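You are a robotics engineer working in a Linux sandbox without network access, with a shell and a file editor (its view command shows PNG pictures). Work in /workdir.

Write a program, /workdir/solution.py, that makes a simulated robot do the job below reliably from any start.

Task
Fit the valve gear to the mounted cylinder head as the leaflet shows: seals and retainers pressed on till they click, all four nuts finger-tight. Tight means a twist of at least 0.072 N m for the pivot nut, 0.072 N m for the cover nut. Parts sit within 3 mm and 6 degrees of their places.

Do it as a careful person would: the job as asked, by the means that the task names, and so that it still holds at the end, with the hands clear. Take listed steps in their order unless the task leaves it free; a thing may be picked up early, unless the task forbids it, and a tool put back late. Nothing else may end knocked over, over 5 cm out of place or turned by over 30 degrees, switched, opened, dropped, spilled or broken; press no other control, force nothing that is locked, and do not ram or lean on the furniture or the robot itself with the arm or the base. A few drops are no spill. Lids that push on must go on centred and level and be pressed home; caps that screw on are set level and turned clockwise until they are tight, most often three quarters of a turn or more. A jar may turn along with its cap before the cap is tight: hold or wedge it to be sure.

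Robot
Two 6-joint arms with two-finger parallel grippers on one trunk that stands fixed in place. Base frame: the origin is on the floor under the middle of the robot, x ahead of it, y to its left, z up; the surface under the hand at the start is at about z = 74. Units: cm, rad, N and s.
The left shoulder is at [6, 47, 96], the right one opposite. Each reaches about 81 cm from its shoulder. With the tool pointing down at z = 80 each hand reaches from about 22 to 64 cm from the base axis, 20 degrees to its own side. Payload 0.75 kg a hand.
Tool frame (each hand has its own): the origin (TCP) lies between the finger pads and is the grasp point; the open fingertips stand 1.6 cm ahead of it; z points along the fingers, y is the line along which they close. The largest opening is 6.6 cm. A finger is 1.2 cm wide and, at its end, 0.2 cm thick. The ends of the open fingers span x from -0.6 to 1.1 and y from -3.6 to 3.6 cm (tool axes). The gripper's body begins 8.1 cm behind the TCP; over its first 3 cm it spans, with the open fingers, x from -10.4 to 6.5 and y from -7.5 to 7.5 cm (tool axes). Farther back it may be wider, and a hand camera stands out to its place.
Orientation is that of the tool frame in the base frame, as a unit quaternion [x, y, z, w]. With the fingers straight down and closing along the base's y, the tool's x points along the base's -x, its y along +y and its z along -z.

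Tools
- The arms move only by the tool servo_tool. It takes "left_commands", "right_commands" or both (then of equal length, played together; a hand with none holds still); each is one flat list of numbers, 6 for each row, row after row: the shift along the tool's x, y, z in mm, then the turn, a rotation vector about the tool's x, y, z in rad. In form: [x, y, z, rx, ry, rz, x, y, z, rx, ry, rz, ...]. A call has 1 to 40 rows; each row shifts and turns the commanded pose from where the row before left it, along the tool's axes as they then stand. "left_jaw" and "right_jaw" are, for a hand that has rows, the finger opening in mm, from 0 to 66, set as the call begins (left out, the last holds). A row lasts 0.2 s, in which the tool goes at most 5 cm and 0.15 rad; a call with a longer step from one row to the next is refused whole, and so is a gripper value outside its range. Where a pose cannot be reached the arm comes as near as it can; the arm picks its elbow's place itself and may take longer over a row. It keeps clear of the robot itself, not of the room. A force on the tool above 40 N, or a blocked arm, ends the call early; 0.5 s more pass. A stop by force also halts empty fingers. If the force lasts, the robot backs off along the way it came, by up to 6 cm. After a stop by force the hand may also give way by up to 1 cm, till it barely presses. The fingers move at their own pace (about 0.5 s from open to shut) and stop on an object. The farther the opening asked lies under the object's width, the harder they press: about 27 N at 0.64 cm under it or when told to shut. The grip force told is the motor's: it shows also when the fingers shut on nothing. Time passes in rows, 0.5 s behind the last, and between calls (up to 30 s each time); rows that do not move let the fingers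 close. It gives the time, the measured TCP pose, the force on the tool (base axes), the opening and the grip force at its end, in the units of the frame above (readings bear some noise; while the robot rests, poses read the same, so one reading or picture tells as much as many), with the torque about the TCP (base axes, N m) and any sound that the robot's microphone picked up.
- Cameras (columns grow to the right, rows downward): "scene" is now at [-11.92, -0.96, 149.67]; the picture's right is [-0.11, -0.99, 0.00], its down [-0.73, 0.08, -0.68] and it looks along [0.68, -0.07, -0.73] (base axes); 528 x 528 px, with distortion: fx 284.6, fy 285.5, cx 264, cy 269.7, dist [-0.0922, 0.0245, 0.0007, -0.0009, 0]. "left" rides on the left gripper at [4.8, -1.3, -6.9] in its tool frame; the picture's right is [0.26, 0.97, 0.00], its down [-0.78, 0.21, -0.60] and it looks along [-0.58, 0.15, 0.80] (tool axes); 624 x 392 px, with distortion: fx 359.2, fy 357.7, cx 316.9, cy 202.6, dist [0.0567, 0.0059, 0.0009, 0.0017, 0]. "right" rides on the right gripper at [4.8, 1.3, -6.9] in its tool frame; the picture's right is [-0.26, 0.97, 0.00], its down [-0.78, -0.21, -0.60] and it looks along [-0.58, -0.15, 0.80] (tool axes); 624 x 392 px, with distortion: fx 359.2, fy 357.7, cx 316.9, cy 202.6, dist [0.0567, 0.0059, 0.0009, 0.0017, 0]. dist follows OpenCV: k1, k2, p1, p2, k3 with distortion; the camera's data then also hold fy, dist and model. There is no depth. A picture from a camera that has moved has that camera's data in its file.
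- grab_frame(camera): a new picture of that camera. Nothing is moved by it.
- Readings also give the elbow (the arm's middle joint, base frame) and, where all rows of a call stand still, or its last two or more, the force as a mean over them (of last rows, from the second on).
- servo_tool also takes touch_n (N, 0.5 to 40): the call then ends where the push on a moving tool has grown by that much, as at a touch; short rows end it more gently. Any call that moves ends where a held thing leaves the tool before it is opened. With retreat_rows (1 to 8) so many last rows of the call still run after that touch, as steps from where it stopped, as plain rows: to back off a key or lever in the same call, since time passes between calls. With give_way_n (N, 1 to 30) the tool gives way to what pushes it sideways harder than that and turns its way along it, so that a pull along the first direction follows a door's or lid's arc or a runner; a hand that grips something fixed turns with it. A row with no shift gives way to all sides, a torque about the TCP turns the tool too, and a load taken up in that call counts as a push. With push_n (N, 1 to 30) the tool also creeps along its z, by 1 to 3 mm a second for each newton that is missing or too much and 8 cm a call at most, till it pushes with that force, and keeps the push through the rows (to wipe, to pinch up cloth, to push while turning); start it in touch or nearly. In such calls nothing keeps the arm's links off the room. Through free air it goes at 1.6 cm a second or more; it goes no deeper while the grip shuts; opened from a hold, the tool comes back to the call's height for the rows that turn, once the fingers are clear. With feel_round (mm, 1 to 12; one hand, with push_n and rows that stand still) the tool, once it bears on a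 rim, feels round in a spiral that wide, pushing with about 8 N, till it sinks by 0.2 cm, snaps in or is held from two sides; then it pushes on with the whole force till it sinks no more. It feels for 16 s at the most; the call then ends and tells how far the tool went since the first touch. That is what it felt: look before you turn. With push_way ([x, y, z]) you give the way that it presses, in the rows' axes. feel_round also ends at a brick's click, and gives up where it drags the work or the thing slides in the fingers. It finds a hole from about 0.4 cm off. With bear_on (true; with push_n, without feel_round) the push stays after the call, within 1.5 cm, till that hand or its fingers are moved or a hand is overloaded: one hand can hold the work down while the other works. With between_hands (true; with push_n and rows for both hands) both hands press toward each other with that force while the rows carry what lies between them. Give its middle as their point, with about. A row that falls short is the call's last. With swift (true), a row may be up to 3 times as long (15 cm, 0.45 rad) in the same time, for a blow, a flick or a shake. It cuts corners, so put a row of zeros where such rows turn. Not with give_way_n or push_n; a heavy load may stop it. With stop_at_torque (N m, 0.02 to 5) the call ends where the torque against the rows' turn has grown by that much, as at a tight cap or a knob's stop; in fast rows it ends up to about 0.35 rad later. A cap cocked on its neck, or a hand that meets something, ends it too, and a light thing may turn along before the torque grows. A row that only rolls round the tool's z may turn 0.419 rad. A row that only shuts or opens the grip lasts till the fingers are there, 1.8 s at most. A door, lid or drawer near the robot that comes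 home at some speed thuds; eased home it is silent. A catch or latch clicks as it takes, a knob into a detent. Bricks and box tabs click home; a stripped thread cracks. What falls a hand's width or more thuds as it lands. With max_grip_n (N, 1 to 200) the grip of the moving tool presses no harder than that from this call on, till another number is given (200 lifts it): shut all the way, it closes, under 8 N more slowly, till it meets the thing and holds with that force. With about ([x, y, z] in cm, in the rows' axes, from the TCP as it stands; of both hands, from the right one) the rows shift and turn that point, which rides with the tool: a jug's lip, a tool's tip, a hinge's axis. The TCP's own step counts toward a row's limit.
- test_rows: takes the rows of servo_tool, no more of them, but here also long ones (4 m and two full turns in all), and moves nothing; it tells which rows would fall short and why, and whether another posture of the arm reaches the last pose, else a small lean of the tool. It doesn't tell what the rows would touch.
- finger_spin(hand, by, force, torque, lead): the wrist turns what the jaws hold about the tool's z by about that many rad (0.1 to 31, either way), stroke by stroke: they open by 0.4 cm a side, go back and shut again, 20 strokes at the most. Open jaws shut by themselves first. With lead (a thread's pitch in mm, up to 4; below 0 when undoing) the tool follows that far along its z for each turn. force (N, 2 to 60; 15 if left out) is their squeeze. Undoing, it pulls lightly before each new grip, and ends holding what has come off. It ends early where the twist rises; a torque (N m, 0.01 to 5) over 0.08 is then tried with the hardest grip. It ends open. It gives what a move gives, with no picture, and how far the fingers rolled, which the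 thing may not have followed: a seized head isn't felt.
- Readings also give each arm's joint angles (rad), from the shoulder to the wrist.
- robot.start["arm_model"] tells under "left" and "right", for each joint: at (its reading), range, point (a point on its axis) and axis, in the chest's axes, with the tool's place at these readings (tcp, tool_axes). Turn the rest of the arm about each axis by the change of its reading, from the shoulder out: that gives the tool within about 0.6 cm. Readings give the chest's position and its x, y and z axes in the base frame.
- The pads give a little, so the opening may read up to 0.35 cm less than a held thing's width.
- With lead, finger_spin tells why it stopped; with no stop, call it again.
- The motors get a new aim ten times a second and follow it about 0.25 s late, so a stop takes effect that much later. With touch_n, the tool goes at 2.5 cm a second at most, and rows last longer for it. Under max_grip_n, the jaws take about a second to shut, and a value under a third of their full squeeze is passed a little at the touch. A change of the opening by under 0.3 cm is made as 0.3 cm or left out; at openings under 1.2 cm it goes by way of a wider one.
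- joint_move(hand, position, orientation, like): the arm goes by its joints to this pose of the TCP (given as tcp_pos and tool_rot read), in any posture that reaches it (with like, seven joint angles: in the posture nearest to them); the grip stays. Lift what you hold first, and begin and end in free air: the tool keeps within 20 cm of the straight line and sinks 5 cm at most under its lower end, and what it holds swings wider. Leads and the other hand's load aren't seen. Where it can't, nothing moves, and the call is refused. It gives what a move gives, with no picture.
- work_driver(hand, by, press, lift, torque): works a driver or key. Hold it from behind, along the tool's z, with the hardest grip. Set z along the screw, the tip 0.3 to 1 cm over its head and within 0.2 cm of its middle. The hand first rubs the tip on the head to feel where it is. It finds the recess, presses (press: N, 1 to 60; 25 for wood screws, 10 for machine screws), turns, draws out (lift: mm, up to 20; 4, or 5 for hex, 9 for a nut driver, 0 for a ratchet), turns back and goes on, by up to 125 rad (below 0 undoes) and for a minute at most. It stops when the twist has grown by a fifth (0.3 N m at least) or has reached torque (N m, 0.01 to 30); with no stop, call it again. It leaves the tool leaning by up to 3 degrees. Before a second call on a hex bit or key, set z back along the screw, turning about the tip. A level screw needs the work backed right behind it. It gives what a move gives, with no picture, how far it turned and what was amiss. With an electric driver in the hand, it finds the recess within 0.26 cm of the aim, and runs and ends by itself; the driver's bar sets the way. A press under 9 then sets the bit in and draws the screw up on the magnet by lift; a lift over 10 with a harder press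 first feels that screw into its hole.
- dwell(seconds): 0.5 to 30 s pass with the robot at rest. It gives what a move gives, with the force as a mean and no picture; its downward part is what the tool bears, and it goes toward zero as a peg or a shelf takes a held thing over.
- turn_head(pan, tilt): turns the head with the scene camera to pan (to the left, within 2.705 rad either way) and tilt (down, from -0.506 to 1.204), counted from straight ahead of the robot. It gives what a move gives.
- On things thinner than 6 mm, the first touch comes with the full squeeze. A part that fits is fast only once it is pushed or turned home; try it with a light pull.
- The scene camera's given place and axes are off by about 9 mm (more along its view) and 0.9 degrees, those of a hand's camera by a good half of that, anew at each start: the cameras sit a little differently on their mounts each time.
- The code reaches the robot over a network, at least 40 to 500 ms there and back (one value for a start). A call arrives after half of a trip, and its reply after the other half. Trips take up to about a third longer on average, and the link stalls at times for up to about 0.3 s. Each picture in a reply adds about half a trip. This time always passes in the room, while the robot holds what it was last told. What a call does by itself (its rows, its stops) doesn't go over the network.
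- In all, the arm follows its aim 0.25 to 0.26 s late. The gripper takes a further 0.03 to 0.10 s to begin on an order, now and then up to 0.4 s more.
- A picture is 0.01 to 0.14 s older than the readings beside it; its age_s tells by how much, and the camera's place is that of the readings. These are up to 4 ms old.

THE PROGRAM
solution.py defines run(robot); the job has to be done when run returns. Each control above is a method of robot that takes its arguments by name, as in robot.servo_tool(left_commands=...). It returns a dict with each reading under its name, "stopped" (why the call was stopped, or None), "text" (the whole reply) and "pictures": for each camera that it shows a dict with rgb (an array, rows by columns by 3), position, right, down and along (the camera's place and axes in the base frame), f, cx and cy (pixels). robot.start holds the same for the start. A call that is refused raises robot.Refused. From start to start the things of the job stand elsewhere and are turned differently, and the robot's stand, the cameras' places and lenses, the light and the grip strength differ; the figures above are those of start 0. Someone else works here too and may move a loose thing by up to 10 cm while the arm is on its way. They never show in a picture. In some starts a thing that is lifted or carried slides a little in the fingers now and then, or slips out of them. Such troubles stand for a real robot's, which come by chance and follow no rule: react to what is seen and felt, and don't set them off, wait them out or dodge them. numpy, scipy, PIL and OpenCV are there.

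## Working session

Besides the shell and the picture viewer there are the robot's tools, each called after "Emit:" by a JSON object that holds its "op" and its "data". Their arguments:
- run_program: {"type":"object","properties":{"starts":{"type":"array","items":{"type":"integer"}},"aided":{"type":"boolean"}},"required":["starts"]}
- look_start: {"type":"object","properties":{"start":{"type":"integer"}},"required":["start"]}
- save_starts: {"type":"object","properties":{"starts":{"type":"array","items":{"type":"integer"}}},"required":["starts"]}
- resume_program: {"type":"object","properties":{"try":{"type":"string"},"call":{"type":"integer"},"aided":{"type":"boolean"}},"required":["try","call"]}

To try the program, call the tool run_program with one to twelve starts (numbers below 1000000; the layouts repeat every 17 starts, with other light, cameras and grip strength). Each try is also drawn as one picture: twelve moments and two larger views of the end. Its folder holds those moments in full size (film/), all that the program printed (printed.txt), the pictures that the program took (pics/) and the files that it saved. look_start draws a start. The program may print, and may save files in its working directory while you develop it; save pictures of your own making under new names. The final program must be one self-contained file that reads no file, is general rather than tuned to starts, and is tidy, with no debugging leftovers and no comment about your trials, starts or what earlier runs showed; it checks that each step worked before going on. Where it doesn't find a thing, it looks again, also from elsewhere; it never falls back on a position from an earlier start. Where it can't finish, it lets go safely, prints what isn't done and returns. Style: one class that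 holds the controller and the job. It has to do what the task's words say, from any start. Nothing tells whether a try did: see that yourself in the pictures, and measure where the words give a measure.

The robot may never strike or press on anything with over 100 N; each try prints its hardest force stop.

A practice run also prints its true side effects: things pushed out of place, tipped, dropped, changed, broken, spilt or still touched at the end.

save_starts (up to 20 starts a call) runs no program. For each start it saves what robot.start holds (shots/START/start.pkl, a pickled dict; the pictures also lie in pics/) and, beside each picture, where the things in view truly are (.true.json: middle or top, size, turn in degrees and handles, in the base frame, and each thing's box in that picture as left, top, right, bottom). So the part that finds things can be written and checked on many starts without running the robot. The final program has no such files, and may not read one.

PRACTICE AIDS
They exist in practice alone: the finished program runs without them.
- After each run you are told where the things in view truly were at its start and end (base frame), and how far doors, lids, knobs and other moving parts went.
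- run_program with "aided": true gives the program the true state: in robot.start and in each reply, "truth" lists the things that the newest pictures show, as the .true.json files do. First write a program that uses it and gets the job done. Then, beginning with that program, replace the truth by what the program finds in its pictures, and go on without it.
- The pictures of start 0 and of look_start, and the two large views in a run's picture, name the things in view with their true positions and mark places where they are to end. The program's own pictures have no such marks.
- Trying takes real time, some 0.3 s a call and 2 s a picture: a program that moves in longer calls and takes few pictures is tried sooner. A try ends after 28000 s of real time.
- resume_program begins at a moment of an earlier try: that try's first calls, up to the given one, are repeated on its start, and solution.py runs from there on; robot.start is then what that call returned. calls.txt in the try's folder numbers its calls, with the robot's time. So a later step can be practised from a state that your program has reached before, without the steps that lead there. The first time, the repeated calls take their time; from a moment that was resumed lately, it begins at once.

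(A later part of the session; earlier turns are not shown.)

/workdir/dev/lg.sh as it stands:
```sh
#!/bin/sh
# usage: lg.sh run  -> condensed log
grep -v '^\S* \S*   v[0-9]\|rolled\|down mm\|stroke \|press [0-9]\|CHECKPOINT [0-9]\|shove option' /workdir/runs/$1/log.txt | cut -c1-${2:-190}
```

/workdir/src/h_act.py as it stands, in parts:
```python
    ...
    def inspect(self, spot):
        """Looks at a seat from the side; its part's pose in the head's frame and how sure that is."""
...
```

```bash
cd /workdir && echo == 94; sed -n 78,100p runs/047_start94/log.txt | cut -c1-190; echo == 93; grep -n -i "shove\|PLAN rocker\|PLAN rod\|TROUBLE" runs/047_start93/log.txt | cut -c1-150 | head -12; echo == 88; sh dev/lg.sh 047_start88 150 | grep -B1 -A12 "PLAN rod" | grep -v lean | head -42
```

```text
== 94
323 #81   v30 head score 0.67 len 590 sur 0.9 mm [-0.5  0.2 -0.1] deg [-0.1  0.2 -0.1]
323 #81     past mm [-0.5  0.4] z 11.46 deg [-0.1  0.  -0.3] F [-3.  4. -0.] w 1.17 TRUE [-2.3  2.2 11.5] yaw -156 tilt 1
328 #83 PRESS left 330 30.0
330 #85   v31 head score 0.70 len 754 sur 0.9 mm [-0.5  0.2  0.2] deg [-0.1  0.2  0. ]
340 #90     press 6 [-0.75  0.17 -1.73] [ 3.6 -4.3 11.2] 0.97
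341 #91     press 12 [ -4.09   2.25 -13.88] [ 1.  -4.  14.2] 1.26
342 #92     press 18 [ -4.19   2.1  -14.11] [ 2.6 -4.4 21.7] 1.26
344 #93     press 24 [ -4.24   1.95 -14.29] [  7.6 -11.   28.5] 1.26
344 #94   !! servo_tool ['stopped in row 2 (left hand): the force on the tool passed its limit at 42 N (the readings are from after the stop); the commanded pose is now the measured one']
355 #99   !! servo_tool ['heard: thud']
360 #100   v32 head score 0.75 len 927 sur 1.8 mm [-0.6 -0.2  0.2] deg [-0.   0.9 -0.2]
360 #100 INSPECT v32 seal score 0.45 sure 0.50 len 28 seat 0.50 other 0.18 [-2.25  2.25  8.93] yaw -60 tilt 2 True TRUE [-3.3  2.7  8.3] yaw -119 tilt 28
364 #102   v33 head score 0.75 len 740 sur 1.6 mm [ 0.1 -0.6 -0.3] deg [-0.3  0.7 -0.2]
364 #102 INSPECT v33 seal score 0.54 sure 0.59 len 29 seat 0.59 other 0.19 [-2.34  2.26  8.87] yaw -60 tilt 1 True TRUE [-3.3  2.7  8.3] yaw -119 tilt 28
369 #104   v34 head score 0.72 len 756 sur 1.1 mm [ 0.2 -0.1  0.7] deg [-0.   0.5 -0.1]
369 #104 INSPECT v34 seal score 0.42 sure 0.32 len 24 seat 0.32 other 0.18 [-2.31  2.22  8.88] yaw -60 tilt 1 True TRUE [-3.3  2.7  8.3] yaw -119 tilt 28
372 #106   v35 head score 0.53 len 388 sur 1.2 mm [-0.5 -0.   1.3] deg [0.1 0.5 0.1]
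372 #106   v35 head score 0.53 len 388 sur 0.9 mm [-0.6 -0.   1.3] deg [0.1 0.5 0.1]
372 #106    finds [('sticks', 0.84, 0), ('seal', 1.03, 0), ('cover nut', 0.99, 0), ('retainer', 0.97, 0), ('rocker', 0.84, 0), ('spring', 0.91, 0), ('rocker', 0.78, 0), ('pivot nut', 0.82, 0
372 #106 explored left 105.86 {'seal': 1}
382 #108   v36 head score 0.74 len 279 sur 0.8 mm [0.5 1.  0.8] deg [-0.2  0.1  0. ]
382 #108    finds [('cover', 0.7, 0), ('seal', 0.98, 0), ('cover nut', 0.95, 0), ('spring', 0.95, 0)]
382 #108 explored left 97.57 {'seal': 1}
== 93
227:675 #292   shove option 3.0 -68 inf
228:675 #292 PLAN rod [40.93 25.76] left t30 A c1.7 at[0. 0.] h180>0 
257:754 #326   shove option 3.0 -68 inf
258:754 #326 PLAN rod [40.75 21.8 ] left t30 A c2.3 at[0. 0.] h170>-60 
285:825 #355 PLAN rocker [ 31.37 -13.14] left t25 A c2.8 at[0. 0.] h-36>0 
302:861 #377   shove option 3.0 -68 inf
303:861 #377 TROUBLE no hand can take the rocker
305:865 #378   shove option 3.0 -68 inf
306:865 #378 TROUBLE no hand can take the rocker
308:868 #379   shove option 3.0 -68 inf
309:868 #379 TROUBLE no hand can take the rocker
311:871 #380   shove option 3.0 -68 inf
== 88
695 #319 DONE plate TRUE [0.49 0.   9.4 ] yaw 0 tilt 0
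695 #319 PLAN rod [45.95 30.36] left t30 A c1.8 at[0. 0.] h-171>-1 
724 #327 gripped rod 0.48 33.5
741 #336     over 9.50 mm [-0.1 -1. ] z 10.29 deg [-0.1 -0.  -0.1] F [ 4. -4.  0.] w 0.48
746 #339     past mm [ 1.1 -2.2] z 9.41 deg [-0.9  0.4 -0. ] F [ 10. -10.   3.] w 0.48 TRUE [2.7 2.  9.6] yaw 170 tilt 3
752 #345     over 9.50 mm [0.6 0. ] z 10.06 deg [-0.1 -0.1  0.1] F [ 12. -10.   1.] w 0.48
762 #348     past mm [ 2.7 -1.9] z 9.41 deg [-0.2 -0.1  0.1] F [ 6. -7. 12.] w 0.48 TRUE [2.8 2.  9.6] yaw 169 tilt 3
768 #353     over 9.50 mm [-0.1 -1. ] z 9.57 deg [-0.  -0.  -0.1] F [-9.  7. -1.] w 0.48
777 #356     past mm [ 2.6 -1.1] z 9.39 deg [ 0.1  0.1 -0.2] F [-2.  2.  6.] w 0.48 TRUE [2.9 2.  9.5] yaw 169 tilt 2
784 #362     over 9.50 mm [ 0.8 -0.1] z 9.87 deg [-0.1 -0.1 -0.2] F [-10.   9.  -1.] w 0.48
794 #365     past mm [ 2.8 -1.8] z 9.42 deg [-0.5 -0.3 -0.2] F [ 2. -2.  8.] w 0.48 TRUE [2.7 2.  9.6] yaw 168 tilt 3
800 #371     over 9.50 mm [-0.1 -2.1] z 10.03 deg [-0.1 -0.1 -0.4] F [ 11. -11.   2.] w 0.48
--
1227 #554     past mm [ 1.9 -1.5] z 2.86 deg [-0.6 -0.   0.1] F [ 0.  1. 14.] w 0.48 TRUE [-9.2 24.2  3.4] yaw -3 tilt 9
1233 #557 PLAN rod [45.94 30.33] left t25 A c2.5 at[0. 0.] h-171>-31 
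1255 #565 gripped rod 0.0 26.2
1256 #566 TROUBLE the fingers missed the rod
1256 #566 CHECKPOINT t04 call 566
1268 #570    finds [('rod', 1.19, 90), ('cover nut', 1.03, 0), ('cover nut', 0.99, 0), ('pivot nut', 0.79, 0)]
1279 #574    examined rod [39.89 30.34 74.3 ] [40.01 30.4  74.14] 1.05 89.73 TRUE [-15.4  23.9  -0.1] yaw 39 tilt 90
1279 #574 explored left 77.61 {}
1279 #574 PLAN rod [35.77 26.98] left t65 A c7.6 at[0. 0.] h-140>-101 
1320 #582 gripped rod 0.48 33.4
1332 #589     over 9.50 mm [0.2 0.6] z 9.58 deg [0.5 0.6 0.6] F [10. -2. -2.] w 0.48
1336 #592     past mm [-0.4 -0.5] z 8.88 deg [0.4 0.3 0.3] F [-1.  0. -3.] w 0.48 TRUE [2.8 2.2 9. ] yaw 160 tilt 0
1340 #595     over 8.40 mm [ 0.3 -0.1] z 8.43 deg [0.2 0.3 0.3] F [15. -5. -2.] w 0.48
1349 #598     past mm [-0.5  0.8] z 7.14 deg [0.1 0.  0.7] F [-10.   5.   0.] w 0.48 TRUE [2.8 2.2 7.1] yaw 162 tilt 2
1364 #606 INSPECT v148 rod score 0.77 sure 0.82 len 24 seat 0.82 other 0.68 [2.82 2.21 1.47] yaw -130 tilt 1 True TRUE [2.9 2.2 1.6] yaw 169 tilt 2
1364 #606 DONE rod TRUE [2.9 2.2 1.6] yaw 169 tilt 2
1364 #606 PLAN rod [45.89 26.34] left t35 A c2.9 at[0. 0.] h179>-61 
1390 #615 gripped rod 0.45 32.8
1404 #623     over 9.50 mm [ 0.7 -0. ] z 9.88 deg [ 0.  -0.1  0. ] F [-2.  1. -1.] w 0.45
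1408 #626     past mm [ 2.4 -1.3] z 9.36 deg [-0.  -0.5 -0.1] F [ 8. -5. -0.] w 0.42 TRUE [ 3.1 -2.3  9.5] yaw 119 tilt 1
1413 #631     over 9.50 mm [-0.   0.1] z 9.81 deg [-0.   0.1  0.1] F [13. -9.  1.] w 0.42
1422 #634     past mm [ 0.3 -0.3] z 8.73 deg [0.  0.1 0. ] F [-2.  1.  0.] w 0.45 TRUE [ 3.  -2.3  8.8] yaw 119 tilt 0
1426 #637     over 8.40 mm [0.2 0.7] z 8.82 deg [ 0.4 -0.  -0.2] F [-1.  1. -3.] w 0.42
1436 #640     past mm [ 4.  -4.7] z 7.74 deg [-3.  -2.4  0.1] F [1. 0. 3.] w 0.45 TRUE [ 3.  -2.2  8. ] yaw 119 tilt 1
1450 #647 INSPECT v157 rod score 0.79 sure 0.84 len 24 seat 0.84 other 0.58 [ 2.81 -2.2   1.48] yaw -90 tilt 0 True TRUE [ 2.9 -2.3  1.6] yaw 124 tilt
1450 #647 DONE rod TRUE [ 2.9 -2.3  1.6] yaw 124 tilt 0
1450 #647 PLAN rocker [42.91 -9.23] left t45 B c2.5 at[0. 0.] h-12>-1 
```

```bash
cd /workdir && for s in 86 90; do grep -B7 "missed the gasket" runs/047_start$s/log.txt | cut -c1-150; done; sed -n '/^def fit/,/^def sweep/p' src/b_view.py; grep -n "def outline" -A12 src/b_view.py | cut -c1-170; grep -h " press " runs/04[57]_*/log.txt | awk '{w=$NF; if (w>1.1 && w<1.28) print}' | head
```

```text
2050 #814 PLAN gasket [54.05  3.96] left t10 B c3.6 at[ 3.4 -4.6] h15>15 
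2067 #816   v147 gasket score 0.85 len 351 sur 0.6 mm [1.2 0.5 0.3] deg [-3.7  0.4  0.2]
2067 #816   v147 head score 0.79 len 119 sur 1.2 mm [ 0.3 -0.4  0.2] deg [-0.3 -0.3 -0.1]
2067 #816   v147 sticks score 0.79 len 258 sur 1.0 mm [0.5 2.3 0.7] deg [ 0.   0.6 -0.1]
2070 #818   v148 gasket score 0.81 len 174 sur 1.3 mm [ 0.  -0.5 -1.3] deg [-1.1  0.3 -0.3]
2070 #818   v148 sticks score 0.77 len 143 sur 1.6 mm [0.2 0.7 0.9] deg [-0.   0.5  0. ]
2079 #823 gripped gasket 0.0 0.1
2081 #824 TROUBLE the fingers missed the gasket
1655 #794   v136 gasket score 0.83 len 299 sur 0.4 mm [ 2.   1.4 -0.9] deg [ 0.2 -0.2 -0.8]
1655 #794   v136 head score 0.00 len 0 sur 0.0 mm [0. 0. 0.] deg [0. 0. 0.]
1655 #794   v136 sticks score 0.80 len 220 sur 1.4 mm [-0.3 -0.1 -1.1] deg [-0.1  0.6 -0.1]
1657 #796   v137 gasket score 0.70 len 203 sur 0.7 mm [ 0.1 -0.1 -0.3] deg [-0.4  0.3  0.1]
1657 #796   v137 gasket score 0.70 len 204 sur 0.6 mm [ 0.1 -0.1 -0.3] deg [-0.4  0.3  0.1]
1657 #796   v137 sticks score 0.69 len 136 sur 1.7 mm [ 0.  -0.3 -1.1] deg [ 0.  -0.  -0.3]
1667 #804 gripped gasket 0.0 12.1
1668 #805 TROUBLE the fingers missed the gasket
def fit(view, form, prior, spread, others=(), reach=8.0, start=None, tries=24, margin=0.06):
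    """A shape's pose as a picture shows it, kept near a prior pose by the given spreads."""
    spread = np.asarray(spread, float)
    cover = np.diag(spread ** 2) if spread.ndim == 1 else spread
    stiffness, place = np.linalg.inv(cover), prior if start is None else start
    for width_of_search in (reach, min(reach, 4.0), 2.5):
        edge = outline(view, form, place, others, margin)
        length = edge.weights.sum()
        if length < 3:
            return Record(pose=prior, measured=prior, score=0.0, length=0.0, info=np.zeros((6, 6)), surprise=0.0)
        spots, clear = edges_near(view, edge, width_of_search + 1)
        jacobian, home = edge.jacobian, step_between(place, prior)
        weights = edge.weights * min(0.6, 60 / length)
        motion = jacobian.T @ (jacobian * edge.weights[:, None]) / length
        root = np.linalg.cholesky(np.linalg.inv(stiffness + motion * 10 / width_of_search ** 2))
        steps = np.vstack([np.zeros(6), np.random.default_rng(0).normal(size=(tries - 1, 6)) @ root.T])
        for width in np.repeat(np.geomspace(max(width_of_search / 3.5, 0.9), 0.7, 5), 2):
            share, target, _ = match(spots, clear, steps @ jacobian.T, width)
            weighted = jacobian * (share * weights / width ** 2)[..., None]
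            info = weighted.transpose(0, 2, 1) @ jacobian
            pull = np.einsum("hni,hn->hi", weighted, target) + stiffness @ home
            steps = np.linalg.solve(info + stiffness, pull[..., None])[..., 0]
        agree = match(spots, clear, steps @ jacobian.T, 0.9)[2]
        best = np.argmax(agree @ weights - 0.25 * np.sum((steps - home) @ stiffness * (steps - home), 1))
        place, tries = nudged(place, steps[best]), 1
    away = step_between(prior, place)
    unbiased = nudged(place, np.linalg.solve(info[best] + 0.3 * stiffness, stiffness @ away))
    return Record(pose=place, measured=unbiased, score=float(agree[best] @ edge.weights / length), length=length,
                  info=info[best], surprise=math.sqrt(away @ stiffness @ away))


def slopes_of(view):
    """At half size, how clearly the picture has an edge at each pixel, for eight directions."""
    if view.slopes is None:
        across, down = (cv2.Sobel(view.smooth, cv2.CV_32F, *order, scale=1 / 8) for order in ((1, 0), (0, 1)))
        floor, view.slopes = 2.5 + 0.04 * view.smooth.mean(2), []
        for angle in np.arange(8) * math.pi / 8:
            normal = np.sum((across * math.cos(angle) + down * math.sin(angle)) ** 2, 2)
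            skew = np.sum((down * math.cos(angle) - across * math.sin(angle)) ** 2, 2)
            slope = cv2.dilate(normal / (normal + 6 * skew + floor ** 2), np.ones((3, 3)))
            slope = cv2.GaussianBlur(slope, (0, 0), 1.2)
            view.slopes.append(cv2.resize(slope - cv2.blur(slope, (21, 21)) * 0.7, None, fx=0.5, fy=0.5,
                                          interpolation=cv2.INTER_AREA))
    return view.slopes


def sweep(view, form, places, reach, others=(), keep=4):
59:def outline(view, form, place, others=(), margin=0.06):
60-    """The edges of a shape that a view shows, and how they move in it with the shape's pose."""
61-    to_eye = apply(inv(place), view.pose[:3, 3]) - form.points
62-    rim = np.sum(to_eye * form.first, 1) * np.sum(to_eye * form.second, 1) < 0
63-    index = np.flatnonzero(rim | form.crease)
64-    index = index[sees(view, apply(place, form.points[index]), [(form, place), *others], margin)]
65-    points, steps = apply(place, form.points[index]), form.steps[index] @ place[:3, :3].T
66-    along = project(view, points + steps / 2) - project(view, points - steps / 2)
67-    weights = np.minimum(np.linalg.norm(along, axis=1) / 4, 1) * np.where(rim[index], 1.0, 0.6)
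68-    normals = unit(along)[:, ::-1] * [1, -1]
69-    local = apply(inv(view.pose), points)
70-    rate = np.c_[normals, -np.sum(normals * local[:, :2], 1) / local[:, 2]] * view.f / local[:, 2:]
71-    rate = rate @ view.pose[:3, :3].T
444 #208     press 6 [-0.9   0.82 -2.43] [ 2.8 -3.8 12.1] 1.25
584 #251     press 6 [ 0.3   0.06 -0.78] [-0.4 -0.3 13.1] 1.26
585 #252     press 12 [ 0.32 -0.13 -0.9 ] [ 9.1  8.8 20.5] 1.26
912 #375     press 6 [-0.59  1.74 -1.48] [ 2.7 -3.5 14.9] 1.26
611 #237     press 12 [-1.5  -1.05 -1.31] [ 4.8  6.2 19.8] 1.27
675 #265     press 6 [ 0.84  0.57 -0.18] [ 0.7  1.8 13.7] 1.27
618 #257     press 6 [ 0.87 -0.59 -0.67] [-1.6 -1.4 13.9] 1.26
620 #258     press 12 [ 0.8  -0.65 -0.64] [ 3.7  2.7 19.1] 1.26
621 #259     press 18 [ 0.79 -0.68 -1.4 ] [ 2.  -0.2 25.5] 1.22
503 #227     press 6 [ 0.1  -0.24 -0.49] [-2.2  2.3 14.3] 1.26
```

```bash
cd /workdir && cp -r src src_047 && cat > /tmp/e1.py <<'EOF'
import sys; sys.path.insert(0,'/workdir/dev')
from ed import *
F='f_see'; G='g_plan'; H='h_act'
import inspect, ed
print(inspect.getsource(ed)[:700])
EOF
python3 /tmp/e1.py; sed -n 1,62p dev/devjob.py | cut -c1-230
```

```text
def sub(f,a,b):
    s=open('/workdir/src/'+f).read(); assert s.count(a)==1,(f,s.count(a),a); open('/workdir/src/'+f,'w').write(s.replace(a,b))
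def between(f,a,b,new):
    """replace from the start of a up to (not including) b"""
    s=open('/workdir/src/'+f).read(); assert s.count(a)==1,(f,s.count(a),a); i=s.index(a); j=s.index(b,i+1) if b else len(s); open('/workdir/src/'+f,'w').write(s[:i]+new+s[j:])

import sys,time,os; sys.path.insert(0,'/workdir/dev')
from common import *
load(globals(),['a_geom.py','b_view.py','c_parts.py','d_arm.py'])
exec(compile(''.join(open('/workdir/src/'+f).read() for f in sorted(os.listdir('/workdir/src')) if f[0]>='e' and f.endswith('.py')),'job','exec'))
NAME={'stem seal':'seal','valve spring':'spring','spring retainer':'retainer','guide plate':'plate','push rod':'rod','rocker arm':'rocker','pivot nut':'pivot nut','cork gasket':'gasket','rocker cover':'cover','cover nut':'cover nu
def from_truth(t):
    n=NAME[t['name']]; yaw=(t['yaw']+90)*DEG; c=np.array(t['centre']); z=t['foot_top_z'][0]
    if n=='plate': c=c-level(yaw)*1.11
    if n=='gasket': z=c[2]-.1
    if n in('pivot nut','cover nut'): yaw=t['yaw']*DEG
    return n,pose([c[0],c[1],z],yaw)
class Loader(pickle.Unpickler):
    def find_class(s,m,n): return Record if n in('SimpleNamespace','Record') else super().find_class(m,n)
import types; sys.modules['rec']=types.ModuleType('rec'); sys.modules['rec'].Record=Record; Record.__module__='rec'
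class Counting:
    def __init__(s,robot,job): s.r=robot; s.j=job; s.start=robot.start; s.Refused=getattr(robot,'Refused',KeyError)
    def __getattr__(s,name):
        def f(**kw):
            s.j.ncall+=1; r=getattr(s.r,name)(**kw); s.j.truth=r.get('truth') or s.j.truth; s.last=r
            extra=[l for l in r['text'].split('\n') if not l.startswith(('left_','right_','chest','head pan','clock','right joints','left joints','stops so far'))]
            if extra and name!='grab_frame': s.j.note('  !!',name,str(extra)[:170])
            return r
        return f
class Dev(ValveGearJob):
    npic=0; ncall=0; truth=(); head0=None; PICS=True
    def __init__(s,robot):
        super().__init__(robot); s.robot=Counting(robot,s); s.truth=robot.start.get('truth',())
    def note(s,*a):
        if a[0]=='TROUBLE' and not isinstance(a[1],Trouble): import traceback; a+=('BUG',traceback.format_exc()[-600:])
        print('%.0f #%d'%(s.reply['clock'],s.ncall),*[np.round(x,2) if isinstance(x,(float,np.ndarray)) else x for x in a],flush=True,file=open('log.txt','a'))
    def state(s,arm,tag):
        h=arm.holds; d=step_between(h.seated,inv(h.frame)@s.tool(arm)@h.place); s.note('   ',tag,'mm',(d[:2]*10).round(1),'z',s.height(arm),'deg',np.degrees(d[3:]).round(1),'F',arm.force.round(0),'w',arm.opening,*([s.true_near(h.t
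    def rolled(s,view,tool,g,place):
        f=ValveGearJob.rolled(view,tool,g,place); d=step_between(g.pose,f.pose); s.mark(view,g,f); s.note('    rolled score %.2f len %d'%(f.score,f.length),(d[:3]*10).round(1),np.degrees(d[3:]).round(1)); return f
    def stroked(s,stroke,widths,width,doubtful,z,trim,arm):
        if doubtful or max(widths)>width+.03 or min(widths)<width-.3 or stroke%6==0: s.note('   stroke',stroke,np.array(widths),z,trim,arm.force)
    def tag(s,v):
        if not hasattr(v,'id'): s.npic+=1; v.id=s.npic; v.marks=[]; v.label=''; s.dump(v)
    def in_hand(s,v): s.tag(v); return super().in_hand(v)
    def look(s,arm):
        v=super().look(arm); r=s.robot.last; s.tag(v)
        if s.head0 is None and s.head: s.head0=np.array([*(np.round((s.head.pose[:2,3]-[0,2])/5)*5+[0,2]),74])
        d=dict(picture=dict(r['pictures'][arm.name]),hand=arm.name,q=v.q,opening=v.opening,pose=v.pose,mount=arm.mount,truth=r.get('truth'),holds=arm.holds and (arm.holds.thing.name,arm.holds.place),things=[(t.name,t.pose) for t i
        pickle.dump(d,open('v%03d.pkl'%v.id,'wb'))
        return v
    def dump(s,v): cv2.imwrite('v%03d.jpg'%v.id,draw(v,v.marks,1.5,label='%d %s'%(v.id,v.label),gamma=.8),[1,85])
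    def mark(s,view,thing,f):
        if hasattr(view,'id'): view.marks.append(outline(view,thing.form,f.pose,s.blockers(view,thing)).pixels); view.label+=' %s %.2f'%(thing.name,f.score); s.dump(view)
    def search(s,view,thing,cover,*a,**k):
        f=super().search(view,thing,cover,*a,**k); d=step_between(thing.pose,f.pose); s.mark(view,thing,f)
        if hasattr(view,'id'): s.note('  v%d'%view.id,thing.name,'score %.2f len %d sur %.1f'%(f.score,f.length,f.surprise),'mm',(d[:3]*10).round(1),'deg',np.degrees(d[3:]).round(1))
        return f
    def true_near(s,name,place):
        c=[t for t in s.truth if NAME.get(t['name'])==name]
        if not c: return 'TRUE -'
        t=min(c,key=lambda t:norm(t['centre'][:2]-place[:2,3])); p=from_truth(t)[1]
        return 'TRUE %s yaw %d tilt %d'%((p[:3,3]-s.head0).round(2),np.degrees(yaw_of(p)),t['tilt'])
    def inspected(s,view,spot,head,fits,f):
        s.mark(view,spot.part,f); seat=max([g for g in fits if s.is_seated(spot,g.offset)],key=lambda g:g.sure,default=None); rest=max([g for g in fits if not s.is_seated(spot,g.offset)],key=lambda g:g.sure,default=None)
        s.note('INSPECT v%d'%view.id,spot.name,'score %.2f sure %.2f len %d'%(f.score,f.sure,f.length),'seat %.2f other %.2f'%(seat.sure if seat else 0,rest.sure if rest else 0),f.offset[:3,3],'yaw %.0f tilt %.0f'%(np.degrees(yaw_
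    def show_plan(s,p,thing):
        over=p.hold.place[2,0]>0; hd=lambda P:round(np.degrees(bearing((P@p.hold.place)[:3,0]*(1 if over else -1))))
```

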